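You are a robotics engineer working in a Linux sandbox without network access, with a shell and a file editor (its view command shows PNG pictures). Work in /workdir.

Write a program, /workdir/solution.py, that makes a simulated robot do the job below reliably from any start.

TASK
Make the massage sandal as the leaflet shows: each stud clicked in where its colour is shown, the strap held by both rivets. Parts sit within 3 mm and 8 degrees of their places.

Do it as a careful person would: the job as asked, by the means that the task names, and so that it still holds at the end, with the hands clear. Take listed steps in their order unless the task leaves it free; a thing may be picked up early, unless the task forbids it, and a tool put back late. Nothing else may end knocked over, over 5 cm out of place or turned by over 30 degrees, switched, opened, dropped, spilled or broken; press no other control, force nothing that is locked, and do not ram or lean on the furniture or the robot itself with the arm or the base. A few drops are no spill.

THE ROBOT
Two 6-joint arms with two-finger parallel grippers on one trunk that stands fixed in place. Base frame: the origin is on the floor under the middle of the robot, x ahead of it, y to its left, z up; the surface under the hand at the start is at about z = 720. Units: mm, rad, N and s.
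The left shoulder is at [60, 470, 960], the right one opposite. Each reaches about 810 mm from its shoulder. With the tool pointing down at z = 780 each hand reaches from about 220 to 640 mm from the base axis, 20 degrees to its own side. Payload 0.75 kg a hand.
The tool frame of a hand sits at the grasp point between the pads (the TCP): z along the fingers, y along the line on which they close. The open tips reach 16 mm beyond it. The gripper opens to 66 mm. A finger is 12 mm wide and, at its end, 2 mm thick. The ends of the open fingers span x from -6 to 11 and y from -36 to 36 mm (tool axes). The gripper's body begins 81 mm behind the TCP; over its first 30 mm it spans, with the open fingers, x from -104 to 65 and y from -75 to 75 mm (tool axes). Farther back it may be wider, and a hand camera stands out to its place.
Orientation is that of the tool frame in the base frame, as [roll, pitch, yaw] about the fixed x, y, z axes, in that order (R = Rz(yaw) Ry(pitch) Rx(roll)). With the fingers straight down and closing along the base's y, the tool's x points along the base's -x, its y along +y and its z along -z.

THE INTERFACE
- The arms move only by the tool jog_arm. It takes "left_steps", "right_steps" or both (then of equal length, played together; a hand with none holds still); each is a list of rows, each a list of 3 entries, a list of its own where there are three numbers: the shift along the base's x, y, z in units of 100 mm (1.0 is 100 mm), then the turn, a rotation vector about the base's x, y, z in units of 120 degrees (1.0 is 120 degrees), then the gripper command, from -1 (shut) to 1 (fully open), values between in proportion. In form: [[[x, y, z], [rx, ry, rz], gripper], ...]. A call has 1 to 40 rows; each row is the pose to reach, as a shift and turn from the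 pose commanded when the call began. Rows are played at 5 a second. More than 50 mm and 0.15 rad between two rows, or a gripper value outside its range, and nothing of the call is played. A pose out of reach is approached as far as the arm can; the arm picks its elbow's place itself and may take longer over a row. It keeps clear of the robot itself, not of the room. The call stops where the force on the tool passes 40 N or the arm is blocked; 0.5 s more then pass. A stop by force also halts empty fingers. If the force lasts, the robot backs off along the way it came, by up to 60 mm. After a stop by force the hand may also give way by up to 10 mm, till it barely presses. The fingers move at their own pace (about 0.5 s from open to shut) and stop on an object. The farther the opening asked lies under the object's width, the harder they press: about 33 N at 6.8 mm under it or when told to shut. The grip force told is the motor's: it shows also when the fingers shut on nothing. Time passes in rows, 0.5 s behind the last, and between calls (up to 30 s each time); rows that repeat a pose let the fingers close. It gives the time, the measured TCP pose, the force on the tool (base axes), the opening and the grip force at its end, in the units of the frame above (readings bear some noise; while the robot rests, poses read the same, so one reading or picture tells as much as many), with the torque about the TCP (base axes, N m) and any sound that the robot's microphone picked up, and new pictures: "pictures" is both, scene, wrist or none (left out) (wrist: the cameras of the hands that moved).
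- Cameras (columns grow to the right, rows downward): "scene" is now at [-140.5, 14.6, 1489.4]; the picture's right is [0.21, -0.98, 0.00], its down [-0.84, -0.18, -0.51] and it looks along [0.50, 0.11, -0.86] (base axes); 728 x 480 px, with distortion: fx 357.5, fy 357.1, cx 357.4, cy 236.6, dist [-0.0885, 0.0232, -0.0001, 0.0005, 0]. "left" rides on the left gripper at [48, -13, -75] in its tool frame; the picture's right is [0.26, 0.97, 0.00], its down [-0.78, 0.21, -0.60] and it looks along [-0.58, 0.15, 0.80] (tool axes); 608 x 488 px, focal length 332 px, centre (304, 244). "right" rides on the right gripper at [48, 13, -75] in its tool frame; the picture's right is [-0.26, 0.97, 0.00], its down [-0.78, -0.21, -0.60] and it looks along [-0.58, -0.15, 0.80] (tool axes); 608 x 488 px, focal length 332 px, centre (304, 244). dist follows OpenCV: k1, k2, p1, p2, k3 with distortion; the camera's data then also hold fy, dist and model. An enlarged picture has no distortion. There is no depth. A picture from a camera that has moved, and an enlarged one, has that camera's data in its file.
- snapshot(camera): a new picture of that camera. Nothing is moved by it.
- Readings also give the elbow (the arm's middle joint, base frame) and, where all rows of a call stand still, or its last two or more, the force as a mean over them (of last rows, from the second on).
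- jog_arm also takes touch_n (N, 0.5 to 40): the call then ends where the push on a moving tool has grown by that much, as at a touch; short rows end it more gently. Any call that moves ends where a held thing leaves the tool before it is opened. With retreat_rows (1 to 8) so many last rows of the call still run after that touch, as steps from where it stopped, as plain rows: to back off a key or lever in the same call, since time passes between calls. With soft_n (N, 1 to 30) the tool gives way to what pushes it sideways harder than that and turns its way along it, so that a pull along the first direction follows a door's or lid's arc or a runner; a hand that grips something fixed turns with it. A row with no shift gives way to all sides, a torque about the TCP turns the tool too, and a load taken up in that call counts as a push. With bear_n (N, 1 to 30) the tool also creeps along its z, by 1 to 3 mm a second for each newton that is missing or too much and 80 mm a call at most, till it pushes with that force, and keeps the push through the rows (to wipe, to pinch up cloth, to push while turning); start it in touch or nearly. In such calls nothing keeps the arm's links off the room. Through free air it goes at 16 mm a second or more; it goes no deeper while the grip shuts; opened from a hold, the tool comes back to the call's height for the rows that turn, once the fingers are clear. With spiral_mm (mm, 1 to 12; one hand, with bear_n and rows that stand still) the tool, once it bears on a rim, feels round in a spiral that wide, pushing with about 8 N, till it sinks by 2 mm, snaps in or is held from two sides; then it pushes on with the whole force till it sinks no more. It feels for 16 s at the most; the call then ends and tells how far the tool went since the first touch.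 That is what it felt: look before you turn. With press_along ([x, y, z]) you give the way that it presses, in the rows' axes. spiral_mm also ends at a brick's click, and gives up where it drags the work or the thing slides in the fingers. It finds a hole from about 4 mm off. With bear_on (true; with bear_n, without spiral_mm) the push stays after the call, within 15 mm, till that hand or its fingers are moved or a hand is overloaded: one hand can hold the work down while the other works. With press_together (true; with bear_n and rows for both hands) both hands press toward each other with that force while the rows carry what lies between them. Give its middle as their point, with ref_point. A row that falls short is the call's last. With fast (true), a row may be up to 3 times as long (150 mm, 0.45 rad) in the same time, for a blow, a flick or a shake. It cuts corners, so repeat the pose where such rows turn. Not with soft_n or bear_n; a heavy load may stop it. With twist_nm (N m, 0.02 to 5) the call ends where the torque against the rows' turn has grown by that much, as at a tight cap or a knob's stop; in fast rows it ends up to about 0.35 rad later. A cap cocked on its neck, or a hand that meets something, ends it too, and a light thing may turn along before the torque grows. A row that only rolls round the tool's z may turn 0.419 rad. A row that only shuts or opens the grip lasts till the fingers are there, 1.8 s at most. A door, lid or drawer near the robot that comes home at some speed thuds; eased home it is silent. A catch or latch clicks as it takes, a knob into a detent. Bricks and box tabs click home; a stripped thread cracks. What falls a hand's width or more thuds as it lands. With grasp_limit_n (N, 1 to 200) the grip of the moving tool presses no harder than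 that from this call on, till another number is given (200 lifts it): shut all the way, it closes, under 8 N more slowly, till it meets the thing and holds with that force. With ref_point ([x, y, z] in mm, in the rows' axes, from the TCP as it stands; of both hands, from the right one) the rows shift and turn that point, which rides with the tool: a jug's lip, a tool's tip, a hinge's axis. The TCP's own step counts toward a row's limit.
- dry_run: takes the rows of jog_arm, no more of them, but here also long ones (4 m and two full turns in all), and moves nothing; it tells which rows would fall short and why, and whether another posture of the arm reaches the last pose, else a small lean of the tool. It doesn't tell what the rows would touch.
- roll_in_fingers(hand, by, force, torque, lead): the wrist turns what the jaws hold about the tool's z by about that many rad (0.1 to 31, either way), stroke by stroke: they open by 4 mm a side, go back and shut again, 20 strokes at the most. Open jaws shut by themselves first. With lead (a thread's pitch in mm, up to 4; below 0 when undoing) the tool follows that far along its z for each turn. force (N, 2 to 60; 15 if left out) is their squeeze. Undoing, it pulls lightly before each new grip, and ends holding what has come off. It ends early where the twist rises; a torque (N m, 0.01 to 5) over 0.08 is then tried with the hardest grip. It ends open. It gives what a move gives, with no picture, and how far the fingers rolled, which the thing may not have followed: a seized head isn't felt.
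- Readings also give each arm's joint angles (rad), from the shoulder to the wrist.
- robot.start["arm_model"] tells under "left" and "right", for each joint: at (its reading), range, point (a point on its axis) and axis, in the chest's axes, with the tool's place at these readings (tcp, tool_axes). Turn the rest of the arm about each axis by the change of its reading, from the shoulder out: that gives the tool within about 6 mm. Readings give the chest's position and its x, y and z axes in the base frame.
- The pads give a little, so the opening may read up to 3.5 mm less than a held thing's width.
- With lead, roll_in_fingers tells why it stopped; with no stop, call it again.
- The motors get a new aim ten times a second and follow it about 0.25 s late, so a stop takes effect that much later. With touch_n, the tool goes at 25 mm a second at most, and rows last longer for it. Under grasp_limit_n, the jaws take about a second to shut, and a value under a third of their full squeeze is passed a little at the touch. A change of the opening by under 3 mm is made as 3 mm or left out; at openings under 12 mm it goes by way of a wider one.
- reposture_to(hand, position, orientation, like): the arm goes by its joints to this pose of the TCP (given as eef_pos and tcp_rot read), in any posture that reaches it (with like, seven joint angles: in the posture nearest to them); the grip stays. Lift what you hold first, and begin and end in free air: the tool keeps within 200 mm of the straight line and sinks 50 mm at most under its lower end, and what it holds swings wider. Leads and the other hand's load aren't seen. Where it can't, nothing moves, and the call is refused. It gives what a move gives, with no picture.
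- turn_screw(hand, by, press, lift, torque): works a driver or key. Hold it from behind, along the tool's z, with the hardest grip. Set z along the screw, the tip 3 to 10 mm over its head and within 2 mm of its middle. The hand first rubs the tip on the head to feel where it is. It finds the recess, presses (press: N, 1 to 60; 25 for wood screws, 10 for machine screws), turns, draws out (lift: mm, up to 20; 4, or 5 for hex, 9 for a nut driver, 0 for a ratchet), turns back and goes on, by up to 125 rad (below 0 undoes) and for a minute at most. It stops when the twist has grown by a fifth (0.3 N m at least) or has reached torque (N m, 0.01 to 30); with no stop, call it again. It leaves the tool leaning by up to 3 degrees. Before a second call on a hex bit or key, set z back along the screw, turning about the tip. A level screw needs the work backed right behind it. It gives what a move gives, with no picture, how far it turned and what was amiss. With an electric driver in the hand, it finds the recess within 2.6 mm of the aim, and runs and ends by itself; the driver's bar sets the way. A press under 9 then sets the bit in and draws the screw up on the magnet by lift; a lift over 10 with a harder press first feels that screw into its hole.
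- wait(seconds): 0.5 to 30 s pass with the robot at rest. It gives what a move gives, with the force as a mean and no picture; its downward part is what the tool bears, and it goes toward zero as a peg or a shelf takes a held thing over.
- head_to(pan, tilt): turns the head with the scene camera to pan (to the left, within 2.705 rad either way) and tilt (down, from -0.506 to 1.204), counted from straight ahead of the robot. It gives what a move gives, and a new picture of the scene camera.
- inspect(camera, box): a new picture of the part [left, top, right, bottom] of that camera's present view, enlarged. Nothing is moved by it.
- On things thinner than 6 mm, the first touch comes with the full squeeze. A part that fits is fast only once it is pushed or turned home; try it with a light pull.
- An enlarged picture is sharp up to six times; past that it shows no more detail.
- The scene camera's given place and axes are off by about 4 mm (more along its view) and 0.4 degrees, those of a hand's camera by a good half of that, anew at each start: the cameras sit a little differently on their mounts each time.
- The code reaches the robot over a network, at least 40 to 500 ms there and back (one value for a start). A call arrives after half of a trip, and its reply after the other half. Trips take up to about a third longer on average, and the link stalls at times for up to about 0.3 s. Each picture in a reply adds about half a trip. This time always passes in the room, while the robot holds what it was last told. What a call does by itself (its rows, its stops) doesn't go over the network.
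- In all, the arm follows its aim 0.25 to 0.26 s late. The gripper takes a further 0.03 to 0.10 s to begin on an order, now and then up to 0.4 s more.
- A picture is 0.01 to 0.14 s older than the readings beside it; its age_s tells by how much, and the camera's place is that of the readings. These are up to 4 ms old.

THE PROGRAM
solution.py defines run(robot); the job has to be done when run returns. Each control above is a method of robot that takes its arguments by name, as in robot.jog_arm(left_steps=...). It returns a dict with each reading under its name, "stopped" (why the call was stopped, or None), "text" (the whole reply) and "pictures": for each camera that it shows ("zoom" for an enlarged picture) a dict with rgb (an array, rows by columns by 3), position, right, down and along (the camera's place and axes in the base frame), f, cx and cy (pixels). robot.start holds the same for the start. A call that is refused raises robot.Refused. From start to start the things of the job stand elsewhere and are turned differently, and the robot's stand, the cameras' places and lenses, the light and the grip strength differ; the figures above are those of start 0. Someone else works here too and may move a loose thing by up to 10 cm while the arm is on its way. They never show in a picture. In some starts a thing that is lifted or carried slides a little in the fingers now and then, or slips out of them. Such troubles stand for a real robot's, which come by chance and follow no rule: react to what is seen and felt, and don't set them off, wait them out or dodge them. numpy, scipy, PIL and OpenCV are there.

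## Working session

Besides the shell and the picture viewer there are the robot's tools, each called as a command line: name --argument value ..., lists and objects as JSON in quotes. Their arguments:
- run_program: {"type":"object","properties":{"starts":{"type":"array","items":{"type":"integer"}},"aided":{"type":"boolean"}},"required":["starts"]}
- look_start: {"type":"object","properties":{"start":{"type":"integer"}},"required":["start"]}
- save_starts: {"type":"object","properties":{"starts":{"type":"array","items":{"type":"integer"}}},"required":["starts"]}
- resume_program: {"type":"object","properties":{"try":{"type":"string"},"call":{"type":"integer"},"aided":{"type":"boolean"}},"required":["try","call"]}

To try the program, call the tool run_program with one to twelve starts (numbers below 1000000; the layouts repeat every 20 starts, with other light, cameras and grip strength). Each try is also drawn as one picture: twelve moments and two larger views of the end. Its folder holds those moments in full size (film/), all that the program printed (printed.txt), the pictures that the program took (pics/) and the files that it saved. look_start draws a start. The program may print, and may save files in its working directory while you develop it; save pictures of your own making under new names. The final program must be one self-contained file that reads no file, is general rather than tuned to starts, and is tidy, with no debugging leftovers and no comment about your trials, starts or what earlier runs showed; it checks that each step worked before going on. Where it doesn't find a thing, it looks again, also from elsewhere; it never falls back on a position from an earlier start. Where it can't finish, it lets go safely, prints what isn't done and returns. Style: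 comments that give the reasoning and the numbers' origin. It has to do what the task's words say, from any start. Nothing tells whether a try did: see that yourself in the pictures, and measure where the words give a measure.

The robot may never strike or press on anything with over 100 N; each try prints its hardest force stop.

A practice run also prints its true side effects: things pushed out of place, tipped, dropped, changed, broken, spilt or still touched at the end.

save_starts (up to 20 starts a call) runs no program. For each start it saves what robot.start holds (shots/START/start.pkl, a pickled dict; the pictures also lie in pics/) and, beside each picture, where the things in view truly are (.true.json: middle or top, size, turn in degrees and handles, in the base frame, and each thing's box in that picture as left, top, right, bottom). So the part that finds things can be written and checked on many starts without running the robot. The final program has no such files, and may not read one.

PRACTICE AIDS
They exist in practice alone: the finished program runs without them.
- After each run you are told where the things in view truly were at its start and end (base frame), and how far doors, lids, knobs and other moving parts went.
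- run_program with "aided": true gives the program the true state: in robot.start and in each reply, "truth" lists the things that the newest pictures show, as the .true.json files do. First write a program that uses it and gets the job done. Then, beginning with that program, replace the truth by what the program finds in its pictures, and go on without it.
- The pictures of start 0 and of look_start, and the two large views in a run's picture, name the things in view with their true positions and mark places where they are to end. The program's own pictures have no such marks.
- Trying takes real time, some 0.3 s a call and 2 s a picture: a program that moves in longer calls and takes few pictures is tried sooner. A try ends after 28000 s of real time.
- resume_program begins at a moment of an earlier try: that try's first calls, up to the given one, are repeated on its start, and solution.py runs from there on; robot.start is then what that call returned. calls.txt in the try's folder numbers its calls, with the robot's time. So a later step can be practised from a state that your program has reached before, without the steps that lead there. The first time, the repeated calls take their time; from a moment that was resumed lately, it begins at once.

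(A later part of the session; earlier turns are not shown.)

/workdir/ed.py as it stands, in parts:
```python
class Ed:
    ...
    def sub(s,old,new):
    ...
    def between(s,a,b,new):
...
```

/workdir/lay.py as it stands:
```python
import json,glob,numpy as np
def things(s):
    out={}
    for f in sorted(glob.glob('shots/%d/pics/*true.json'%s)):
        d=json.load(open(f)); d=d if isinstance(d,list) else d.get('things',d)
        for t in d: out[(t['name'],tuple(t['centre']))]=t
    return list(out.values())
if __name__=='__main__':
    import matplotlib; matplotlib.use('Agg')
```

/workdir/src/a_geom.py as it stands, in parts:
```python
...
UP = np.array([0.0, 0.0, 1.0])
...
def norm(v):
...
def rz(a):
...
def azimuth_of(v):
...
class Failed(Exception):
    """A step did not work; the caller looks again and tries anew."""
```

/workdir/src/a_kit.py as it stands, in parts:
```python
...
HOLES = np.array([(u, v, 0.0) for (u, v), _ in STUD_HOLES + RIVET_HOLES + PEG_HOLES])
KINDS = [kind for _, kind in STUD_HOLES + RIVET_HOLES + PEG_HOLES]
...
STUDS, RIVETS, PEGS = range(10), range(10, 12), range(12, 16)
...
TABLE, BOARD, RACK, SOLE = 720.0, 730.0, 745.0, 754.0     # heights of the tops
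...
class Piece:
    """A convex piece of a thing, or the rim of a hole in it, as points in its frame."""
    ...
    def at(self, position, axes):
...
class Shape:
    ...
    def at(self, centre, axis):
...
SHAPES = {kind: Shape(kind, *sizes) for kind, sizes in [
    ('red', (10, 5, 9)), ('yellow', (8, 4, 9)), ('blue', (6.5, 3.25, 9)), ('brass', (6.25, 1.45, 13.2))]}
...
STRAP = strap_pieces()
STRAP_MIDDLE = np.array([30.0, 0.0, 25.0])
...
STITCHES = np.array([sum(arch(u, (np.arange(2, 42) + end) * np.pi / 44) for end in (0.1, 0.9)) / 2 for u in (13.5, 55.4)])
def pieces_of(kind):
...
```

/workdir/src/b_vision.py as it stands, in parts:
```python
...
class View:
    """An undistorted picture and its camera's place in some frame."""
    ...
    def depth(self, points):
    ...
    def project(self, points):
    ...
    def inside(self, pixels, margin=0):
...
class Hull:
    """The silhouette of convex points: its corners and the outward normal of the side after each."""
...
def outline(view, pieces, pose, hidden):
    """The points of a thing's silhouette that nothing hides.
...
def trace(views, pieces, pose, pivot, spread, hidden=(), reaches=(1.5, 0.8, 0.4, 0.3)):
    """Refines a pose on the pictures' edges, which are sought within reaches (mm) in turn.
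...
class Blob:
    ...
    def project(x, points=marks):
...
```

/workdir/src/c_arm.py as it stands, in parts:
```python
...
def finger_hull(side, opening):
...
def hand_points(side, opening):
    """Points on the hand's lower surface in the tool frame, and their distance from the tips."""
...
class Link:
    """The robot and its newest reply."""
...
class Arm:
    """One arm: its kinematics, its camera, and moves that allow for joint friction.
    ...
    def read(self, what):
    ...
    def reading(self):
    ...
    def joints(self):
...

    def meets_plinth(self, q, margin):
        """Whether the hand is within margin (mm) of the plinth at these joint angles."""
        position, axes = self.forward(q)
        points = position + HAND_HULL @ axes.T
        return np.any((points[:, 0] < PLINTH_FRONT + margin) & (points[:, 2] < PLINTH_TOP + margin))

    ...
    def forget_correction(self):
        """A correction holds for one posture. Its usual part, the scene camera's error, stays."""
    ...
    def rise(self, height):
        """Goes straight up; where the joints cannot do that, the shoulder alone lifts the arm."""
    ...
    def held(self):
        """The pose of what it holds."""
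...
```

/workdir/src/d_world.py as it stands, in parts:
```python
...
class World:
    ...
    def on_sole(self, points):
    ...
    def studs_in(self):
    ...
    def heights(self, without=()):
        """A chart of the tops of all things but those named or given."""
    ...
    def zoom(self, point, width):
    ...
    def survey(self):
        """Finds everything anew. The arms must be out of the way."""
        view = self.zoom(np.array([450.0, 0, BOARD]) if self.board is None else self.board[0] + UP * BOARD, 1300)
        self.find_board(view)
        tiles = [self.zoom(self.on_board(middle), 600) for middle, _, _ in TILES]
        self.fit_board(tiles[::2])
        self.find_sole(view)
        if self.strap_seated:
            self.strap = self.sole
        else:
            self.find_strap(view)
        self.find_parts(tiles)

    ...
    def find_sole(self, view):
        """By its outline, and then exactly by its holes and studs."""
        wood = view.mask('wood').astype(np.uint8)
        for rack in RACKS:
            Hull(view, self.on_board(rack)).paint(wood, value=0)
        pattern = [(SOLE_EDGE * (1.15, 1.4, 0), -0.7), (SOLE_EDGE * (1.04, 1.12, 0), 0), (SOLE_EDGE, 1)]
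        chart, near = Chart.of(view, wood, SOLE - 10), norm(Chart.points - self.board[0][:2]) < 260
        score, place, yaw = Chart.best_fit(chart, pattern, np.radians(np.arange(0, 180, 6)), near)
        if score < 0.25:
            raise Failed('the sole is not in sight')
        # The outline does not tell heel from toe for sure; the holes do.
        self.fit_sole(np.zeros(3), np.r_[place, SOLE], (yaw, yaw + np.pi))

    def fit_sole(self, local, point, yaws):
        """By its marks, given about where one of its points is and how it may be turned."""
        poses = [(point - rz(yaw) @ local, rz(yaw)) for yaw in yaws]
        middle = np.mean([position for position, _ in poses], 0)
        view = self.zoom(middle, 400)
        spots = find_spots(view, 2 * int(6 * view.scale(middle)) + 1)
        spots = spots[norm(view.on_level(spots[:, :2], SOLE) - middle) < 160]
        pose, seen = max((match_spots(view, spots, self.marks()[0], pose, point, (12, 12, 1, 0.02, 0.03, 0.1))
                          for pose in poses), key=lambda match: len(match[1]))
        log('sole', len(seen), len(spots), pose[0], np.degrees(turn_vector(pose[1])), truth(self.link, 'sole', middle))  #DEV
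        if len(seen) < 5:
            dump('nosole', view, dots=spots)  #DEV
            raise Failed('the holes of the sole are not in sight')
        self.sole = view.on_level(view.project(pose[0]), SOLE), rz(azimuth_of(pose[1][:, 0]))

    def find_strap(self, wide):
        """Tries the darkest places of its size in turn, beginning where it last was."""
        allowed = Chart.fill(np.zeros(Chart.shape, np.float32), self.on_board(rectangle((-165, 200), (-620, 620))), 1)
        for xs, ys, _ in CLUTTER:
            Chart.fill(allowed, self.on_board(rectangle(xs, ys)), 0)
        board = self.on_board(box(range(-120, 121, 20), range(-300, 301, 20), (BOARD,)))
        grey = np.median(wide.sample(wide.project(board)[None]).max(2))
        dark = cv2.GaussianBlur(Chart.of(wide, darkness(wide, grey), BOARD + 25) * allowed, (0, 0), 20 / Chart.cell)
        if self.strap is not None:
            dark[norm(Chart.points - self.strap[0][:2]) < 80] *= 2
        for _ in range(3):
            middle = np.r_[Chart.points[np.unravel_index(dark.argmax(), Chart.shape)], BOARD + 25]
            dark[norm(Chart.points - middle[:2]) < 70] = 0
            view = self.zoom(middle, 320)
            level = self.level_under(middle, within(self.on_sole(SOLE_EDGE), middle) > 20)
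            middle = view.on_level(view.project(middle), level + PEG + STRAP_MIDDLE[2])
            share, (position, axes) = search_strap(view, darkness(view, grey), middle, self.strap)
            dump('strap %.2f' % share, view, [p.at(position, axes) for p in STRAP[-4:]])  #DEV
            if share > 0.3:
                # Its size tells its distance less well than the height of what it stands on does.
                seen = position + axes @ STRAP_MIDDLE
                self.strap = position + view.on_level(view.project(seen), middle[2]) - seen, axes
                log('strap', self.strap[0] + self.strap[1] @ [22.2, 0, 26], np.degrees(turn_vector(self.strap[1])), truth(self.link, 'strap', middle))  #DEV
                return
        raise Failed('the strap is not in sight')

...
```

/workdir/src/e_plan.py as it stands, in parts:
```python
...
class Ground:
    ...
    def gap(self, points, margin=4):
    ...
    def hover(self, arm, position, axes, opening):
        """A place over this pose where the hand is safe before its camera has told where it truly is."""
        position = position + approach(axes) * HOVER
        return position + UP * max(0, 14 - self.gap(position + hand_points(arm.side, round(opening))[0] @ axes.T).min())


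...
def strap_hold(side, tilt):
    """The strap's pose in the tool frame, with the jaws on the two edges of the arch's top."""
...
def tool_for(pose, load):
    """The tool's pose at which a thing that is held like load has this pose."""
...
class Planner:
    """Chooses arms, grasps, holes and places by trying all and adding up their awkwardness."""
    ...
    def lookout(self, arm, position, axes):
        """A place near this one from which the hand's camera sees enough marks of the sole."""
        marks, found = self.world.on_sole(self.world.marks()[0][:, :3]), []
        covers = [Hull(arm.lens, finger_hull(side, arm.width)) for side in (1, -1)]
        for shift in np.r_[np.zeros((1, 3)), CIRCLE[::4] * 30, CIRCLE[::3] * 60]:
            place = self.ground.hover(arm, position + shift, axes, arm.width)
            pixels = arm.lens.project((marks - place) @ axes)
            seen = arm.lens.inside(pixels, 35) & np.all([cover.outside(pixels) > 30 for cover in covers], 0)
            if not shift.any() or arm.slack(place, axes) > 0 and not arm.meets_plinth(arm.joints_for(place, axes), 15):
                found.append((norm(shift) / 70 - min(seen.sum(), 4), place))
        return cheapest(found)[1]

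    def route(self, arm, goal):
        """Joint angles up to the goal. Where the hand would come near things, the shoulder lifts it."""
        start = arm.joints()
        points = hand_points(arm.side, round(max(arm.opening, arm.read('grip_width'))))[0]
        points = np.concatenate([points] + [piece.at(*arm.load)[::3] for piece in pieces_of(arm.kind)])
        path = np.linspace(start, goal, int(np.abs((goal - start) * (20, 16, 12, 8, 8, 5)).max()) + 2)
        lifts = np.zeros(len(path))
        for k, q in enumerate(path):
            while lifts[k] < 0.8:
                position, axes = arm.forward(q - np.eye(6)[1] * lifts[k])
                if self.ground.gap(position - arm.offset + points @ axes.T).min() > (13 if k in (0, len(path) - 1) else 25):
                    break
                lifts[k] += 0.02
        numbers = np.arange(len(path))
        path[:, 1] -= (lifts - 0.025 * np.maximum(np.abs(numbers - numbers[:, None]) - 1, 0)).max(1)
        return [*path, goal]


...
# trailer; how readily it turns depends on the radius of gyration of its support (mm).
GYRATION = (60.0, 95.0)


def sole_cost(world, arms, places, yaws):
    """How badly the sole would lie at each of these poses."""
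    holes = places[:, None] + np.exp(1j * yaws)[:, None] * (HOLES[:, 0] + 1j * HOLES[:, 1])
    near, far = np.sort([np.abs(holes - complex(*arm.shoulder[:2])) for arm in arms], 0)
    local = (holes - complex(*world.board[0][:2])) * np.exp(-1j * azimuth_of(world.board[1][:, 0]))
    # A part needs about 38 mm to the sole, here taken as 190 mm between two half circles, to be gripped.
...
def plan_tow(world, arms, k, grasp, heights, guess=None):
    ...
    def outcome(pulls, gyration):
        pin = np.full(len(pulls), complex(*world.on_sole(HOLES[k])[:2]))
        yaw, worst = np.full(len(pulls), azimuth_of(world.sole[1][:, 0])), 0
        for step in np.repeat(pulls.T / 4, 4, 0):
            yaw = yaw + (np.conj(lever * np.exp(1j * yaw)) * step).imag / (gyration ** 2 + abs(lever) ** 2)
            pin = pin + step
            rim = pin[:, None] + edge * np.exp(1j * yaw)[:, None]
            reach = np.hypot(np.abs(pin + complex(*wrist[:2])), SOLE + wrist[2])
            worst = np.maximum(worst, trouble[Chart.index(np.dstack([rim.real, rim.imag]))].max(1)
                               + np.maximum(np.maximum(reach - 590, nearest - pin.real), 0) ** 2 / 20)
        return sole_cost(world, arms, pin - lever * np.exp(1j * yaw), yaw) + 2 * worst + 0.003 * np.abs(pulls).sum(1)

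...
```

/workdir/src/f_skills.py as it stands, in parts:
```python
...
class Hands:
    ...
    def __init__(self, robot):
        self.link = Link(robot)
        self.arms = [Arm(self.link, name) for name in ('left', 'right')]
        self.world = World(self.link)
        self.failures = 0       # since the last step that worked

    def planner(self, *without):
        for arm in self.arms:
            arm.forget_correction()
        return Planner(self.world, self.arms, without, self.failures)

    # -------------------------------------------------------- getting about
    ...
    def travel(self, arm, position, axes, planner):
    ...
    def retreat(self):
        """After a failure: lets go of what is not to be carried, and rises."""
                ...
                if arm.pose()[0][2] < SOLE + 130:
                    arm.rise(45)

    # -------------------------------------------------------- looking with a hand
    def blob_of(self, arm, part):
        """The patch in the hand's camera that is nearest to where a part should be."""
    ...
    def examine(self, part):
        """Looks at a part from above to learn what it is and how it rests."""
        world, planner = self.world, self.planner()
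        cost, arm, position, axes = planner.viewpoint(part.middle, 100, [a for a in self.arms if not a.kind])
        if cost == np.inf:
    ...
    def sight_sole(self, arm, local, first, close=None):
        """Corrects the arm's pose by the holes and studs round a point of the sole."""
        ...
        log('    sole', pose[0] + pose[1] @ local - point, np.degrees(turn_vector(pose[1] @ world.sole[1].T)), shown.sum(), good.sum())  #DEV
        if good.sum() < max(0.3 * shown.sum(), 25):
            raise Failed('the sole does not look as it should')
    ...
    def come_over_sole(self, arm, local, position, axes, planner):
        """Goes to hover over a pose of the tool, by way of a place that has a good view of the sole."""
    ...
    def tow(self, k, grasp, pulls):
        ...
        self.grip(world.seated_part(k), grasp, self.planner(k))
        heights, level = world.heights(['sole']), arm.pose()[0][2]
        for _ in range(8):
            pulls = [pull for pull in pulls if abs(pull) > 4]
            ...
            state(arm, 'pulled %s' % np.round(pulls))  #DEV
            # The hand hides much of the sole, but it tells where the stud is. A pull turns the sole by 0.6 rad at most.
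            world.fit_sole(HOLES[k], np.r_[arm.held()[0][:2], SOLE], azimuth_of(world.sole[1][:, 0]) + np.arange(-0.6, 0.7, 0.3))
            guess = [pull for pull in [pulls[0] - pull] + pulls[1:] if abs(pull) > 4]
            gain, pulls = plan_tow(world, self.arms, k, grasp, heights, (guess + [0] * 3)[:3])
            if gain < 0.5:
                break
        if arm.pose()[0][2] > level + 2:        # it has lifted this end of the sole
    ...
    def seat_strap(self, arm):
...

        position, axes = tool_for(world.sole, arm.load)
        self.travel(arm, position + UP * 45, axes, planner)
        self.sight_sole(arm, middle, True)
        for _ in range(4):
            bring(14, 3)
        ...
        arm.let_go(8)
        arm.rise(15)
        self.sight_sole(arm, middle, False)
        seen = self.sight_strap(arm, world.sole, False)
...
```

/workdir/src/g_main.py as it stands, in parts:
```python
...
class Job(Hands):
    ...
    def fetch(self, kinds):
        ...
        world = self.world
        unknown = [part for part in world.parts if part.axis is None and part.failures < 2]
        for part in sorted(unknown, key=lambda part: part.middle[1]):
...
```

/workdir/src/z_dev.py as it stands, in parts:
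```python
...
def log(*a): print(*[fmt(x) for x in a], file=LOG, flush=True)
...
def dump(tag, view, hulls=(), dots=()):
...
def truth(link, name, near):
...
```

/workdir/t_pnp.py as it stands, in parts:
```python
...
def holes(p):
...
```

```bash
cd /workdir && sed -n '/^def solve/,$p' src/b_vision.py | sed -n '/^def shifted/,$p' | head -230
```

```text
def shifted(pose, pivot, x):
    """A pose after a turn by x[3:] about the pivot and a shift by x[:3], both in its own axes."""
    position, axes = pose
    rotation = turn(axes @ x[3:])
    return pivot + axes @ x[:3] + rotation @ (position - pivot), rotation @ axes


# ---------------------------------------------------------------- poses from edges
def outline(view, pieces, pose, hidden):
    """The points of a thing's silhouette that nothing hides.

    Returns them in the thing's frame, their normals in the picture and their pieces' numbers."""
    placed = [piece.at(*pose) for piece in pieces]
    shown = [k for k, points in enumerate(placed)
             if view.depth(points).min() > 10 and view.inside(view.project(points), -100).any()]
    hulls = {k: Hull(view, placed[k]) for k in shown}
    depths = {k: view.depth(placed[k]).mean() for k in shown}
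    covers = [Hull(view, points) for points in hidden]
    found = [(np.zeros((0, 3)), np.zeros((0, 2)), np.zeros(0, int))]
    for k, hull in hulls.items():
        scale, lengths = view.f / depths[k], norm(hull.sides)
        places = np.arange(0, lengths.sum() - 1e-6, max(0.6 * scale, 2))
        side = np.searchsorted(np.cumsum(lengths), places)
        share = 1 - ((np.cumsum(lengths)[side] - places) / (lengths[side] + 1e-9))[:, None]
        corners = pieces[k].points[hull.order]
        points = corners[side] + (np.roll(corners, -1, 0) - corners)[side] * share
        pixels = view.project(pose[0] + points @ pose[1].T)
        clear = view.inside(pixels, 6)
        # A piece of the same colour blots an edge out even from behind.
        others = [hulls[j] for j in shown if j != k and pieces[j].solid
                  and (depths[j] < depths[k] or pieces[j].colour == pieces[k].colour)]
        for cover in covers + others:
            clear[clear] = cover.outside(pixels[clear]) > max(0.5 * scale, 1)
        found.append((points[clear], hull.normals[side[clear]], np.full(clear.sum(), k)))
    return [np.concatenate(column) for column in zip(*found)]


def nearest_edges(view, pixels, normals, reach, tints):
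    """For each pixel the best edge of its tint within reach along its normal, and its strength."""
    steps = np.maximum(0.5, reach / 14)[:, None] * np.arange(-24, 25)
    lines = pixels[:, None] + normals[:, None] * steps[..., None]
    tangents = (normals[:, ::-1] * [1, -1])[:, None] * np.clip(reach / 4, 0.3, 1)[:, None, None]
    colours = sum(view.sample(lines + tangents * shift) for shift in (-3, -1, 1, 3)) / 4
    logs = np.log(colours + 12)
    jump = logs[:, :-6] - logs[:, 6:]
    # In deep shade hue fades, so any step in brightness counts a little as well.
    strength = np.maximum((jump * tints[:, None]).sum(2) + 0.15 * np.abs(jump.mean(2)), 0)
    best = (strength * np.exp(-0.5 * (steps[:, 3:-3] / reach[:, None]) ** 2)).argmax(1)
    rows = np.arange(len(pixels))[:, None]
    window = np.clip(best[:, None] + np.arange(-2, 9), 0, steps.shape[1] - 1)
    colours, steps = colours[rows, window], steps[rows, window]
    rise = np.maximum((np.diff(colours, axis=1) * (colours[:, -1:] - colours[:, :1])).sum(2), 1e-3) ** 2
    offset = ((steps[:, 1:] + steps[:, :-1]) / 2 * rise).sum(1) / rise.sum(1)
    return pixels + normals * offset[:, None], strength[rows[:, 0], best]


def trace(views, pieces, pose, pivot, spread, hidden=(), reaches=(1.5, 0.8, 0.4, 0.3)):
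    """Refines a pose on the pictures' edges, which are sought within reaches (mm) in turn.

    The pose may be off by spread (three shifts, three turns about the pivot). Returns it,
    and for each piece how many points of its outline show and how many lie on an edge."""
    x, tints = np.zeros(6), np.array([TINTS[piece.colour] for piece in pieces])
    shown = good = np.zeros(len(pieces))
    for reach in reaches:
        found, (position, axes) = [], shifted(pose, pivot, x)
        for view in views:
            points, normals, numbers = outline(view, pieces, (position, axes), hidden)
            if len(points):
                placed = position + points @ axes.T
                scale = view.scale(placed)
                edges, strength = nearest_edges(view, view.project(placed), normals,
                                                np.maximum(reach * scale, 1.5), tints[numbers])
                noise = np.maximum(0.12 * scale, 0.5) + 0.08 * reach * scale
                found.append((view, points, normals / noise[:, None], edges, strength > 0.06, numbers))
        if not found:
            break

        def residuals(x):
            position, axes = shifted(pose, pivot, x)
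            return np.concatenate([((view.project(position + points @ axes.T) - edges) * normals).sum(1)[sharp]
                                   for view, points, normals, edges, sharp, _ in found])

        x, r = solve(residuals, x, np.asarray(spread, float), 6)
        sharp, numbers = (np.concatenate([f[k] for f in found]) for k in (4, 5))
        shown = np.bincount(numbers, minlength=len(pieces))
        good = np.bincount(numbers[sharp], np.abs(r) < 1.3, len(pieces))
        for f, part in zip(found, np.split(np.abs(r) < 1.3, np.cumsum([f[4].sum() for f in found]))):  #DEV
            f[0].traced = {**getattr(f[0], 'traced', {}), id(pieces[0]): (f[3][f[4]], part)}  #DEV
    return shifted(pose, pivot, x), shown, good


# ---------------------------------------------------------------- studs in pictures
class Blob:
    """A patch of one colour, with its rim found to a fraction of a pixel."""

    def __init__(self, view, rim, scale, hidden=()):
        self.view, self.scale, self.light = view, scale, view.rgb.max(2)
        self.corner = np.maximum(rim.min(0) - int(12 * scale) - 2, 0)
        span = np.minimum(rim.max(0) + int(12 * scale) + 2, view.size) - self.corner
        self.patch = cv2.fillPoly(np.zeros(span[::-1], np.uint8), [rim - self.corner], 1)
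        self.middle = self.middle_of(self.patch)
        pick = np.arange(0, len(rim), max(1, len(rim) // 90))
        tangent = (np.roll(rim, -3, 0) - np.roll(rim, 3, 0))[pick] + 1e-6
        outward = tangent[:, ::-1] * [-1, 1] / norm(tangent)[:, None]
        # The true edge is where the colour is half way from the inside's to the outside's.
        colours = view.sample(rim[pick, None] + outward[:, None] * np.linspace(-3.5, 3.5, 15)[:, None])
        inner, outer = colours[:, :2].mean(1), colours[:, -2:].mean(1)
        contrast = inner - outer
        contrast -= 0.7 * contrast.mean(1, keepdims=True)       # shading tells less than hue
        share = ((colours - outer[:, None]) * contrast[:, None]).sum(2) / (
            ((inner - outer) * contrast).sum(1, keepdims=True) + 1e-6)
        self.rim = rim[pick] + outward * (np.clip(share, 0, 1).sum(1) * 0.5 - 3.75)[:, None]
        # Where a finger or the picture's edge cuts the patch, its rim is no silhouette.
        self.cut, self.seen = ~view.inside(self.rim, 3), np.ones_like(self.patch)
        for cover in (Hull(view, points) for points in hidden):
            self.cut |= cover.outside(self.rim) < 0.8 * scale
            cover.paint(self.seen, self.corner, 0)
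        self.seen |= self.patch

    def middle_of(self, patch):
        m = cv2.moments(patch, True)
        return np.array([m['m10'], m['m01']]) / max(m['m00'], 1) + self.corner

    def drawn(self, shape, centre, axis):
        patch = np.zeros_like(self.patch)
        for points in shape.at(centre, axis):
            Hull(self.view, points).paint(patch, self.corner)
        return patch & self.seen

    def overlap(self, shape, centre, axis):
        """Common area of patch and silhouette over their joint area."""
        drawn = self.drawn(shape, centre, axis)
        return np.count_nonzero(drawn & self.patch) / np.count_nonzero(drawn | self.patch)

    def misfit(self, shape, centre, axis):
        """Distances in mm from the rim to the shape's silhouette."""
        d = np.minimum(*[Hull(self.view, points).outside(self.rim) for points in shape.at(centre, axis)])
        return np.where(self.cut, np.maximum(d, 0), d) / self.scale

    def align(self, shape, axis, depth, leeway):
        """Where a stud with this axis covers the patch; its size may change depth by leeway mm."""
        view = self.view
        centre = view.origin + view.ray(self.middle) * depth + axis * shape.height * 0.35
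        drawn = self.drawn(shape, centre, axis)
        centre = centre + (view.ray(self.middle) - view.ray(self.middle_of(drawn))) * depth
        farther = depth * (np.sqrt(np.count_nonzero(drawn) / np.count_nonzero(self.patch)) - 1)
        return centre + view.ray(self.middle) * np.clip(farther, -leeway, leeway)

    def fit(self, shape, centre, axis, shift, swing):
        """The pose within shift (mm) and swing (rad) of a rough one whose silhouette fits best."""
        axes, pivot = axes_along(axis), centre - axis * shape.height / 2

        def pose(x):
            tilted = unit(axes @ np.r_[x[3:], 1])
            return pivot + x[:3] + tilted * shape.height / 2, tilted

        x, _ = solve(lambda x: self.misfit(shape, *pose(x)) / max(0.15, 0.5 / self.scale),
                     np.zeros(5), np.array([shift] * 3 + [swing] * 2), 6)
        return pose(x)

    def shading(self, shape, centre, axis):
        """How badly light from above explains the patch's brightness, as a share of its mean.

        This tells a dome from an underside with its stem, which look alike in outline."""
        view, axes = self.view, axes_along(axis)
        points, normals = centre + shape.skin @ axes.T, shape.normals @ axes.T
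        pixels, sight = view.project(points), unit(view.origin - centre)
        head, pin = (Hull(view, p).outside(pixels) for p in shape.at(centre, axis))
        covered = (pin < 0) & ~shape.on_pin if axis @ sight > 0 else (head < 0) & shape.on_pin
        weight = np.maximum(normals @ sight - 0.15, 0) * shape.areas * ~covered * (np.minimum(head, pin) < -0.3 * self.scale)
        light = view.sample(pixels[None], self.light)[0]
        weight *= view.sample(pixels[None] - self.corner, self.seen)[0] > 0.5
        terms = np.c_[np.ones(len(light)), normals[:, 2]]
        factors = np.linalg.lstsq(terms * weight[:, None] ** 0.5, light * weight ** 0.5, rcond=None)[0]
        model = terms @ factors if factors[1] > 0 else np.average(light, weights=weight + 1e-9)
        return np.average(np.abs(light - model), weights=weight + 1e-9) / np.average(light, weights=weight + 1e-9)

    def identify(self, kind, axes, depth, leeway):
        """Tries a stud with these axes, and refines the likeliest of each sort.

        Returns the best one's flaw (about its misfit in mm), centre and axis."""
        shape, fine, tried = SHAPES[kind], [], []
        rough = [(self.align(shape, axis, depth, leeway), axis) for axis in axes]
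        rough = sorted(((self.overlap(shape, *pose), pose) for pose in rough), key=lambda r: -r[0])
        for k, (overlap, (centre, axis)) in enumerate(rough):
            upright = abs(axis[2]) > 0.95
            if overlap > rough[0][0] - 0.12 and (upright or len(tried) < 5) and not any(
                    angle_between(axis, a) < 0.4 for a in tried):
                tried.append(axis)
                pose = self.fit(shape, centre, axis, leeway / 2, 0.04)
                misfit = np.minimum(np.abs(self.misfit(shape, *pose)), 1.5)
                flaw = np.sqrt(np.mean(misfit ** 2)) + 2 * (1 - self.overlap(shape, *pose))
                # Brass mirrors its surroundings, so its shading tells little.
                flaw += self.shading(shape, *pose) * (1 if kind == 'brass' else 5)
                fine.append((flaw, self.align(shape, axis, depth, leeway), axis) if upright else (flaw, *pose))
        return min(fine, key=lambda f: f[0])

    def kind(self, colour):
        """Plastic is evenly bright; brass is dull, with a glint about twice as bright."""
        light = self.light[tuple((np.argwhere(self.patch) + self.corner[::-1]).T)]
        glints = np.median(light) < 0.62 * np.percentile(light, 97)
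        return colour if colour not in ('yellow', 'brass') else 'brass' if glints else 'yellow'

    def on_wood(self):
        """Whether there is wood nearly all round, from 2 to 4 mm off."""
        gap = cv2.distanceTransform(1 - self.patch, cv2.DIST_L2, 3) / self.scale
        ring = np.argwhere((gap > 2) & (gap < 4) & (self.seen > 0)) + self.corner[::-1]
        return len(ring) > 0 and self.view.mask('wood')[tuple(ring.T)].mean() > 0.7


def find_blobs(view, colour, scale, hidden=()):
    """Patches of this colour that are about as large as a stud (90 to 350 mm2) at that scale."""
    return [Blob(view, rim, scale, hidden) for rim in view.rims(colour, 0.8 * scale)
            if 35 < cv2.contourArea(rim) / scale ** 2 < 900]


def resting_axes():
    """How a stud can rest: on its stem, on its dome, on its side, or propped on stem or dome."""
    return [-UP, UP] + [heading(a) * np.cos(slope) + UP * np.sin(slope)
                        for slope, count in ((0, 24), (-0.6, 12), (0.42, 12))
                        for a in np.linspace(0, 2 * np.pi, count, endpoint=False)]


# ---------------------------------------------------------------- marks on the sole
COLOURS = ('dark', 'red', 'yellow', 'blue')


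def find_holes(view, widest):
    """Dark spots with wood all round: column, row and half length in pixels."""
    red = cv2.GaussianBlur(view.rgb[..., 0], (0, 0), 0.6)
```

```bash
cd /workdir && cat > t_hold.py <<'E'
from lib import *
class R: pass
r=R(); r.start=pickle.load(open('shots/0/start.pkl','rb')); L=Link(r)
for name in ('left','right'):
    a=Arm(L,name); lens=View(r.start['pictures'][name],*a.reading())
    for side in (1,-1):
        for tilt in (-0.5,-0.3,-0.1,0.1,0.3,0.5):
            load=strap_hold(side,tilt); out=[]
            for h in (45,21,11,0):
                hid=[finger_hull(s,49) for s in (1,-1)]+[p.at(*load) for p in STRAP]
                pcs=[Piece(SHAPES[KINDS[k]].at(HOLES[k]-UP*h,-UP)[0],KINDS[k]) for k in STUDS]
                pts,_,num=outline(lens,pcs,load,[x for x in hid if lens.depth(x).min()>1])
                out.append(np.bincount(num,minlength=10).tolist())
            st=lens.project(load[0]+STITCHES.reshape(-1,3)@load[1].T)
            print(name,side,tilt,' '.join('%d/%d'%(sum(o),sum(x>20 for x in o)) for o in out),out[2],lens.inside(st).sum())
E
python3 t_hold.py; sed -n '/^def find_spots/,$p' src/b_vision.py
```

```text
left 1 -0.5 59/2 104/3 137/3 182/3 [8, 0, 39, 0, 32, 0, 0, 0, 58, 0] 80
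left 1 -0.3 173/4 225/5 255/5 271/5 [45, 0, 47, 0, 59, 0, 0, 0, 75, 29] 80
left 1 -0.1 309/6 351/6 375/7 382/7 [64, 30, 51, 24, 63, 0, 0, 0, 82, 61] 76
left 1 0.1 372/7 461/8 499/8 520/7 [69, 54, 56, 46, 70, 0, 0, 35, 92, 77] 73
left 1 0.3 342/6 503/8 522/8 533/8 [74, 58, 64, 47, 79, 0, 0, 66, 52, 82] 70
left 1 0.5 271/4 408/7 485/7 501/8 [35, 63, 42, 50, 92, 0, 0, 94, 20, 89] 70
left -1 -0.5 176/4 240/5 267/5 291/4 [26, 69, 0, 61, 0, 0, 0, 80, 0, 31] 80
left -1 -0.3 300/5 357/5 364/5 370/5 [50, 74, 13, 84, 0, 0, 0, 85, 0, 58] 80
left -1 -0.1 422/7 447/7 449/7 453/7 [48, 56, 58, 92, 32, 0, 0, 92, 10, 61] 80
left -1 0.1 307/7 365/7 395/7 425/6 [22, 0, 61, 54, 67, 0, 0, 102, 24, 65] 74
left -1 0.3 232/4 315/5 358/5 411/6 [0, 0, 66, 0, 72, 7, 0, 105, 38, 70] 73
left -1 0.5 125/2 233/4 322/4 389/6 [0, 0, 12, 0, 73, 20, 0, 110, 31, 76] 72
right 1 -0.5 133/3 181/4 194/4 205/3 [25, 0, 58, 0, 66, 0, 0, 0, 45, 0] 80
right 1 -0.3 254/4 281/4 283/4 282/4 [49, 20, 62, 0, 70, 0, 0, 0, 66, 16] 80
right 1 -0.1 398/7 414/7 411/7 418/7 [48, 67, 68, 48, 76, 0, 0, 0, 64, 40] 80
right 1 0.1 316/7 355/7 385/6 411/5 [30, 71, 11, 82, 48, 0, 0, 20, 64, 59] 75
right 1 0.3 234/4 306/5 329/5 377/6 [0, 77, 0, 88, 0, 10, 0, 28, 64, 62] 74
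right 1 0.5 120/3 227/4 295/5 362/6 [0, 34, 0, 77, 0, 19, 0, 35, 64, 66] 74
right -1 -0.5 172/3 250/5 283/5 325/5 [26, 53, 0, 38, 0, 0, 0, 93, 0, 73] 80
right -1 -0.3 252/4 319/5 363/5 395/5 [62, 56, 0, 71, 0, 0, 0, 99, 0, 75] 80
right -1 -0.1 368/7 429/7 465/7 473/6 [66, 61, 44, 76, 18, 0, 0, 94, 26, 80] 77
right -1 0.1 341/7 483/8 509/8 524/8 [71, 68, 47, 84, 36, 0, 0, 60, 56, 87] 74
right -1 0.3 297/5 432/7 471/8 490/8 [61, 77, 50, 95, 35, 0, 0, 26, 79, 48] 71
right -1 0.5 221/5 328/6 376/7 402/7 [26, 40, 55, 110, 38, 0, 0, 0, 85, 22] 71
def find_spots(view, widest, hidden=()):
    """Holes and whole stud heads: column, row, radius and colour's number, largest first."""
    spots = [(*spot, 0) for spot in find_holes(view, widest)]
    covers = [Hull(view, points) for points in hidden]
    for number in (1, 2, 3):
        for rim in view.rims(COLOURS[number], 3):
            m = cv2.moments(rim)
            if (m['m00'] > max(50, 0.88 * cv2.contourArea(cv2.convexHull(rim))) and view.inside(rim, 2).all()
                    and all((cover.outside(rim) < 0).mean() < 0.15 for cover in covers)):
                spots.append((m['m10'] / m['m00'], m['m01'] / m['m00'], np.sqrt(m['m00'] / np.pi) + 0.5, number))
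    return np.array(sorted(spots, key=lambda s: -s[2])).reshape(-1, 4)


def match_spots(view, spots, marks, pose, pivot, spread):
    """The pose of a pattern of marks (rows of place, radius, colour's number), from a rough one.

    Each way to pair the largest spots with marks is followed up as a Kalman filter
    would, and the one that explains most spots wins. Returns the pose and the marks seen."""
    spread = np.asarray(spread, float)

    def predict(x):
        position, axes = shifted(pose, pivot, x)
        points = position + marks[:, :3] @ axes.T
        return np.c_[view.project(points), marks[:, 3] * view.scale(points)]

    def linear(x):
        y = predict(x)
        return y, np.stack([(predict(x + d) - y) / 0.002 for d in np.diag(spread * 0.002)], -1)

    # A head is no ball, so its patch tells its middle and size less well than a hole's does.
    noise = 0.5 + spots[:, 2:3] * np.where(spots[:, 3:] > 0, [0.08, 0.08, 0.14], [0.05, 0.05, 0.12])

    def update(x, pairs):
        s, m = np.array(pairs).T
        for _ in range(3):
            y, jacobian = linear(x)
            j = (jacobian[m] / noise[s, :, None]).reshape(-1, 6)
            r = ((spots[s, :3] - y[m]) / noise[s]).ravel()
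            covariance = np.linalg.inv(j.T @ j + np.eye(6))
            step = covariance @ (j.T @ r - x / spread)
            x = x + step * spread
            if norm(step) < 0.05:
                break
        return x, covariance, y + jacobian @ step, jacobian, norm(r - j @ step) ** 2 + norm(x / spread) ** 2

    def distances(k, covariance, y, jacobian):
        s = jacobian @ covariance @ jacobian.transpose(0, 2, 1) + np.diag(noise[k] ** 2)
        d = np.einsum('hi,hij,hj->h', spots[k, :3] - y, np.linalg.pinv(s), spots[k, :3] - y)
        return np.where((marks[:, 4] == spots[k, 3]) & view.inside(y[:, :2], -400), d, np.inf)

    tracks = [(0.0, [], (np.zeros(6), np.eye(6), *linear(np.zeros(6)), 0.0))]
    for k in range(min(len(spots), 28)):
        grown = list(tracks)
        for _, pairs, state in tracks:
            d = distances(k, *state[1:4])
            for m in np.argsort(d)[:3]:
                if d[m] < 16 and m not in [p[1] for p in pairs]:
                    new = update(state[0], pairs + [(k, m)])
                    grown.append((new[4] - 12 * (len(pairs) + 1), pairs + [(k, m)], new))
        grown.sort(key=lambda t: t[0])
        tracks = [t for t in grown[:8] if t[0] < grown[0][0] + 30]
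    _, pairs, state = tracks[0]
    return shifted(pose, pivot, state[0]), [m for _, m in pairs]


# ---------------------------------------------------------------- the strap's stitches
def find_stitches(view, scale):
    """The middles of small cream-coloured ridges."""
    light = cv2.GaussianBlur(view.rgb[..., :2].mean(2), (0, 0), 0.6) + 10
    kernel = cv2.getStructuringElement(cv2.MORPH_ELLIPSE, (2 * int(1.1 * scale) + 3,) * 2)
    ridge = np.log(light / cv2.morphologyEx(light, cv2.MORPH_OPEN, kernel))
    mask = (ridge > 0.2) & (ridge > 0.62 * cv2.dilate(ridge, kernel))
    _, labels, stats, middles = cv2.connectedComponentsWithStats(mask.astype(np.uint8))
    warm = np.bincount(labels.ravel(), (view.rgb[..., 0] - view.rgb[..., 2]).ravel()) > 0
    return middles[warm & (stats[:, 4] > 0.2 * scale ** 2) & (stats[:, 4] < 8 * scale ** 2)]


def match_stitches(view, pose, spread, hidden):
    """The strap's pose from a rough one, and by how much the stitches found outweigh those missed.

    It first lays the seams over the stitches. A fit that is some stitches off along
    the seams looks nearly as good, so these are all tried."""
    spread, pivot = np.asarray(spread, float), pose[0] + pose[1] @ STRAP_MIDDLE
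    scale, covers = view.scale(pivot), [Hull(view, points) for points in hidden]
    spots, marks = find_stitches(view, scale), STITCHES.reshape(-1, 3)
    along = np.gradient(STITCHES, axis=1).reshape(-1, 3)
    outward = np.cross(along, (1, 0, -SLOPE))
    if len(spots) < 8:
        return pose, 0

    def project(x, points=marks):
        position, axes = shifted(pose, pivot, x)
        return view.project(position + points @ axes.T)

    def distances(x):
        """From each spot to each stitch that should show, in mm; and these stitches' numbers."""
        (position, axes), pixels = shifted(pose, pivot, x), project(x)
        sight = (view.origin - position) @ axes - marks
        clear = ((sight * outward).sum(1) > 0.3 * norm(sight) * norm(outward)) & view.inside(pixels, 4)
        for cover in covers:
            clear &= cover.outside(pixels) > 2 * scale
        return norm(spots[:, None] - pixels[clear]) / scale, np.flatnonzero(clear)

    def fit(x, reach, slide=None):
        d, numbers = distances(x)
        near = d.min(1, initial=np.inf) < reach
        if near.sum() < 8:
            return x
        found, numbers = spots[near], numbers[d.argmin(1)[near]]
        if slide is None:
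            across = (project(x, marks + along) - project(x))[numbers, ::-1] * [1, -1]
            across /= norm(across)[:, None] * reach * scale / 4
            return solve(lambda x: ((project(x)[numbers] - found) * across).sum(1), x, spread, 4)[0]
        numbers = numbers // 40 * 40 + np.clip(numbers % 40 + slide, 0, 39)
        return solve(lambda x: (project(x)[numbers] - found).ravel() / (0.12 * scale), x, spread, 6)[0]

    def score(x):
        misses = distances(x)[0].min(0)
        return (1.5 * np.exp(-0.5 * (misses / 0.3) ** 2) - 0.5).sum()

    # Every pair of a spot and a stitch votes for a shift of the picture.
    votes = (spots[:, None] - project(np.zeros(6))[distances(np.zeros(6))[1]]).reshape(-1, 2) / scale
    reach = int(3.5 * spread[:3].max())
    tally = np.histogram2d(*votes.T, 2 * reach + 1, [(-reach - 0.5, reach + 0.5)] * 2)[0]
    shift = np.array(np.unravel_index(cv2.GaussianBlur(tally, (0, 0), 1.5).argmax(), tally.shape)) - reach
    x = np.r_[view.axes[:, :2] @ shift @ pose[1], 0, 0, 0]
    for reach in (6, 4, 2.5, 2):
        x = fit(x, reach)
    x = max((fit(fit(fit(x, 2, slide), 1.2, 0), 0.7, 0) for slide in range(-4, 5)), key=score)
    view.traced = {**getattr(view, 'traced', {}), 1: (project(x)[distances(x)[1]], distances(x)[0].min(0) < 0.4)}  #DEV
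    return shifted(pose, pivot, x), score(x)
```

```bash
cd /workdir && cat ed.py | head -30; python3 - <<'E'
import glob,re
import numpy as np
r=[]
for f in glob.glob('runs/02[3-6]*/log.txt'):
    for l in open(f):
        m=re.match(r'    sole \[.*\] \[.*\] (\d+) ([\d.]+)$',l.rstrip())
        if m: r.append((int(m[1]),float(m[2])))
r=np.array(r); q=r[:,1]/np.maximum(r[:,0],1)
print(len(r),np.round(np.sort(q)[:25],2),np.sort(r[:,1])[:25],np.median(q))
E
grep -h "    spots" runs/02[3-6]*/log.txt | awk '{print $2, NF-2}' | sort -k2n | head -20 | tr '\n' ';'
```

```text
class Ed:
    def __init__(s,f): s.f='/workdir/'+f; s.s=open(s.f).read()
    def __enter__(s): return s
    def __exit__(s,t,*a):
        if t is None: open(s.f,'w').write(s.s)
    def sub(s,old,new):
        assert s.s.count(old)==1,(s.s.count(old),old); s.s=s.s.replace(old,new)
    def between(s,a,b,new):
        assert s.s.count(a)==1,(s.s.count(a),a)
        i=s.s.index(a); j=s.s.index(b,i) if b else len(s.s); s.s=s.s[:i]+new+s.s[j:]
177 [0.49 0.51 0.56 0.57 0.85 0.89 0.91 0.92 0.94 0.94 0.95 0.95 0.95 0.95
 0.95 0.96 0.96 0.96 0.97 0.97 0.97 0.97 0.97 0.97 0.97] [ 54.  66.  91. 103. 104. 114. 115. 117. 123. 124. 124. 125. 126. 127.
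 131. 133. 135. 135. 135. 136. 137. 138. 139. 140. 140.] 0.993421052631579
2 1;3 1;3 2;3 2;4 2;4 2;5 2;15 3;4 3;5 3;6 3;7 3;10 4;9 4;8 5;12 6;14 6;14 6;8 6;12 7;
```

```bash
cd /workdir && cat > /tmp/e1.py <<'E'
from ed import Ed
with Ed('src/e_plan.py') as e:
    e.sub("""        return position + UP * max(0, 14 - self.gap(position + hand_points(arm.side, round(opening))[0] @ axes.T).min())""",
          """        return position + UP * max(0, 14 - self.gap(position + arm.bulk(opening) @ axes.T).min())""")
    e.sub("""        covers = [Hull(arm.lens, finger_hull(side, arm.width)) for side in (1, -1)]
""", """        covers = [Hull(arm.lens, points) for points in [finger_hull(side, arm.width) for side in (1, -1)]
                  + [piece.at(*arm.load) for piece in pieces_of(arm.kind)]]
""")
    e.sub("""        start = arm.joints()
        points = hand_points(arm.side, round(max(arm.opening, arm.read('grip_width'))))[0]
        points = np.concatenate([points] + [piece.at(*arm.load)[::3] for piece in pieces_of(arm.kind)])
""", """        start, points = arm.joints(), arm.bulk(max(arm.opening, arm.read('grip_width')))
""")
    e.sub("""GYRATION = (60.0, 95.0)

""", """GYRATION = (60.0, 95.0)


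def trail(yaw, lever, step, gyration):
    \"\"\"The sole's yaw after a short step of the stud at lever. Places are complex numbers here.\"\"\"
    return yaw + (np.conj(lever * np.exp(1j * yaw)) * step).imag / (gyration ** 2 + abs(lever) ** 2)

""")
    e.sub("""            yaw = yaw + (np.conj(lever * np.exp(1j * yaw)) * step).imag / (gyration ** 2 + abs(lever) ** 2)
            pin = pin + step
""", """            yaw, pin = trail(yaw, lever, step, gyration), pin + step
""")
with Ed('src/c_arm.py') as e:
    e.sub("""    def meets_plinth(self, q, margin):""", """    def bulk(self, opening):
        \"\"\"Points of the hand and of what it holds, in the tool frame.\"\"\"
        return np.concatenate([hand_points(self.side, round(opening))[0]]
                              + [piece.at(*self.load)[::3] for piece in pieces_of(self.kind)])

    def meets_plinth(self, q, margin):""")
with Ed('src/d_world.py') as e:
    e.sub("""        if self.strap_seated:
            self.strap = self.sole
        else:""", """        self.strap_seated = bool(self.filled & set(RIVETS)) or self.studs_in() and self.strap_sits()
        if self.strap_seated:
            self.strap = self.sole
        else:""")
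    e.sub("""(yaw, yaw + np.pi))

    def fit_sole(self, local, point, yaws):
        \"\"\"By its marks, given about where one of its points is and how it may be turned.\"\"\"""",
"""(yaw, yaw + np.pi), 12, 5)

    def fit_sole(self, local, point, yaws, leeway, least):
        \"\"\"By at least so many marks, given how it may be turned and, within leeway, where one of its points is.\"\"\"""")
    e.sub("(12, 12, 1, 0.02, 0.03, 0.1)", "(leeway, leeway, 1, 0.02, 0.03, 0.1)")
    e.sub("if len(seen) < 5:", "if len(seen) < least:")
    e.sub("""    def find_strap(self, wide):""", """    def strap_sits(self):
        \"\"\"Whether the strap's outline is just where it is with all pegs in their holes.\"\"\"
        view = self.zoom(self.on_sole(STRAP_MIDDLE), 220)
        pose, shown, good = trace([view], STRAP, self.sole, self.on_sole(STRAP_MIDDLE), (3, 3, 1, 0.04, 0.04, 0.04),
                                  reaches=(3, 2, 1))
        off = pose[0] + HOLES[PEGS] @ pose[1].T - self.on_sole(HOLES[PEGS])
        dump('sits %.2f %.1f' % (good.sum() / shown.sum(), norm(off).max()), view)  #DEV
        log('    sits', off, truth(self.link, 'strap', pose[0]))  #DEV
        # A peg that stands beside its hole is 7 mm high and at least 3 mm aside.
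        return bool(good.sum() > 0.3 * shown.sum() and norm(off).max() < 4)

    def find_strap(self, wide):""")
with Ed('src/f_skills.py') as e:
    e.sub("""            # The hand hides much of the sole, but it tells where the stud is. A pull turns the sole by 0.6 rad at most.
            world.fit_sole(HOLES[k], np.r_[arm.held()[0][:2], SOLE], azimuth_of(world.sole[1][:, 0]) + np.arange(-0.6, 0.7, 0.3))
""", """            pin, yaw = np.r_[arm.held()[0][:2], SOLE], azimuth_of(world.sole[1][:, 0])
            for step in [complex(*(pin - world.on_sole(HOLES[k]))[:2]) / 4] * 4:
                yaw = trail(yaw, complex(*HOLES[k, :2]), step, np.mean(GYRATION))
            try:
                world.fit_sole(HOLES[k], pin, (yaw, yaw - 0.2, yaw + 0.2), 4, 2)
            except Failed:      # the arm hides the sole; its law has to do, but not twice
                world.sole, blind = (pin - rz(yaw) @ HOLES[k], rz(yaw)), blind + 1
            log('    towed', np.degrees([yaw, azimuth_of(world.sole[1][:, 0])]), blind)  #DEV
""")
    e.sub("""        heights, level = world.heights(['sole']), arm.pose()[0][2]
""", """        heights, level, blind = world.heights(['sole']), arm.pose()[0][2], 0
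""")
    e.sub("            if gain < 0.5:\n", "            if gain < 0.5 or blind > 1:\n")
    e.sub("""        position, axes = tool_for(world.sole, arm.load)
        self.travel(arm, position + UP * 45, axes, planner)
        self.sight_sole(arm, middle, True)
""", """        self.come_over_sole(arm, middle, *tool_for(world.sole, arm.load), planner)
""")
    e.between("""        arm.rise(15)
        self.sight_sole(arm, middle, False)""", None, """        world.strap = world.sole
        arm.rise(50)
""")
    e.sub("max(0.3 * shown.sum(), 25)", "max(0.4 * shown.sum(), 25)")
    e.sub("""    def planner(self, *without):
        for arm in self.arms:
            arm.forget_correction()
        return Planner(self.world, self.arms, without, self.failures)
""", """    def planner(self, *without, doubt=0):
        for arm in self.arms:
            arm.forget_correction()
        return Planner(self.world, self.arms, without, self.failures + doubt)
""")
    e.sub("world, planner = self.world, self.planner()\n        cost, arm, position, axes = planner.viewpoint", "world, planner = self.world, self.planner(doubt=part.failures)\n        cost, arm, position, axes = planner.viewpoint")
    e.sub("""        arm.rise(45)
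        if k not in world.clicked:
            raise Failed('a %s part did not click' % KINDS[k])
""", """        self.presses[k] += 1
        arm.rise(45)
        if k not in world.clicked:
            raise Failed('a %s part did not click' % KINDS[k])
""")
    e.sub("""        self.failures = 0       # since the last step that worked
""", """        self.failures = 0                       # since the last step that worked
        self.presses = collections.Counter()    # on the dome at each hole
""")
with Ed('src/g_main.py') as e:
    e.sub("part.axis is None and part.failures < 2]", "part.axis is None and part.failures < 2 + self.failures]")
E
python3 /tmp/e1.py && grep -n "clicked" src/*.py | grep -v DEV | cut -c1-170
```

```text
src/d_world.py:95:        self.filled, self.clicked = set(), set()        # numbers of holes
src/d_world.py:116:        return set(STUDS) <= self.clicked
src/d_world.py:129:                lift = 0 if k in self.clicked else 1
src/d_world.py:287:        filled, loose = set(self.clicked), []
src/f_skills.py:266:            world.clicked.add(k)
src/f_skills.py:290:            world.clicked.add(k)
src/f_skills.py:294:        if k not in world.clicked:
src/g_main.py:34:        for k in world.filled - world.clicked:
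src/g_main.py:37:        if world.clicked and self.tows < 5 and self.improve_sole():
src/g_main.py:43:        elif not set(RIVETS) <= world.clicked:
src/g_main.py:80:        for k in world.clicked & set(STUDS):
src/g_main.py:117:        if world.filled - world.clicked:
src/g_main.py:124:                if grasp.cost > 8 and (world.clicked or self.failures):
src/g_main.py:128:                options.append((grasp.cost - 5 * (bool(world.clicked) and part.axis[2] > -0.9), part, grasp))
```

View /workdir/start0/pics/000_scene.png

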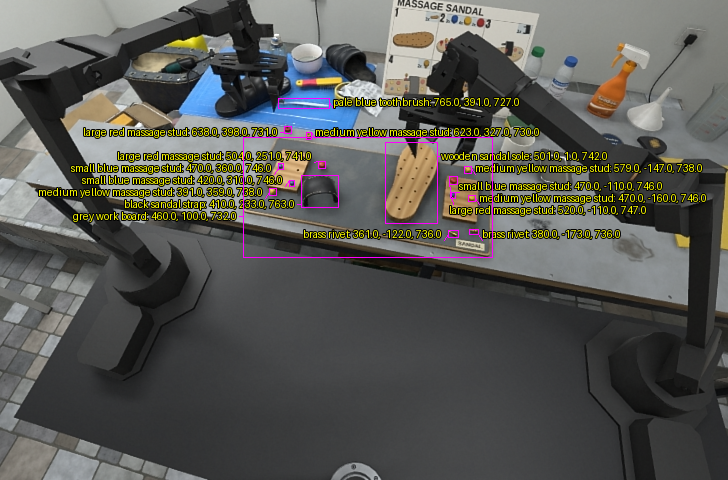

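```bash
cd /workdir && python3 - <<'E'
from lay import things
for n in range(20):
    T=things(n); g=lambda k:[t for t in T if k in t['name']]
    b=g('work board')[0]; s=g('sandal sole')[0]; st=g('sandal strap')[0]
    print(n,b['centre'][:2],b['yaw'],'sole',s['centre'][:2],s['yaw'],s['tilt'],'strap',st['centre'],st['tilt'])
E
```

```text
0 [460.0, 100.0] -90.0 sole [501.0, 1.0] -9.0 0 strap [410.0, 233.0, 763.0] 0
1 [410.0, 0.0] -90.0 sole [472.0, 0.0] -90.0 0 strap [339.0, 54.0, 763.0] 0
2 [409.0, 11.0] -91.0 sole [471.0, 10.0] -91.0 0 strap [308.0, 48.0, 763.0] 0
3 [410.0, -200.0] -90.0 sole [539.0, -217.0] -59.0 0 strap [311.0, -166.0, 763.0] 0
4 [410.0, 50.0] -90.0 sole [458.0, -64.0] -7.0 0 strap [362.0, 80.0, 763.0] 0
5 [460.0, -110.0] -91.0 sole [596.0, -133.0] 69.0 0 strap [392.0, -39.0, 763.0] 0
6 [460.0, -50.0] -90.0 sole [581.0, -55.0] -49.0 0 strap [340.0, -20.0, 763.0] 0
7 [410.0, -100.0] -90.0 sole [541.0, -145.0] -131.0 0 strap [321.0, -125.0, 763.0] 0
8 [460.0, -50.0] -90.0 sole [522.0, -50.0] -90.0 0 strap [400.0, -64.0, 763.0] 0
9 [465.0, -102.0] -90.0 sole [535.0, -190.0] -174.0 0 strap [383.0, -41.0, 763.0] 0
10 [410.0, 50.0] -90.0 sole [477.0, 29.0] 88.0 0 strap [317.0, 126.0, 763.0] 0
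11 [410.0, -100.0] -90.0 sole [541.0, -60.0] 30.0 0 strap [327.0, -162.0, 763.0] 0
12 [407.0, 2.0] -90.0 sole [539.0, 26.0] -74.0 0 strap [338.0, -32.0, 763.0] 0
13 [410.0, -200.0] -90.0 sole [552.0, -169.0] 51.0 6 strap [353.0, -90.0, 763.0] 0
14 [410.0, 0.0] -90.0 sole [540.0, 19.0] -50.0 0 strap [313.0, 19.0, 763.0] 0
15 [410.0, -50.0] -90.0 sole [534.0, -66.0] -46.0 0 strap [321.0, -84.0, 763.0] 0
16 [412.0, -58.0] -91.0 sole [553.0, -103.0] -30.0 4 strap [328.0, 28.0, 763.0] 0
17 [410.0, 0.0] -90.0 sole [531.0, 32.0] -71.0 0 strap [344.0, -5.0, 763.0] 0
18 [412.0, 35.0] -90.0 sole [530.0, 36.0] -91.0 0 strap [294.0, -21.0, 758.0] 7
19 [407.0, -3.0] -90.0 sole [501.0, -11.0] -105.0 0 strap [287.0, -15.0, 760.0] 13
```

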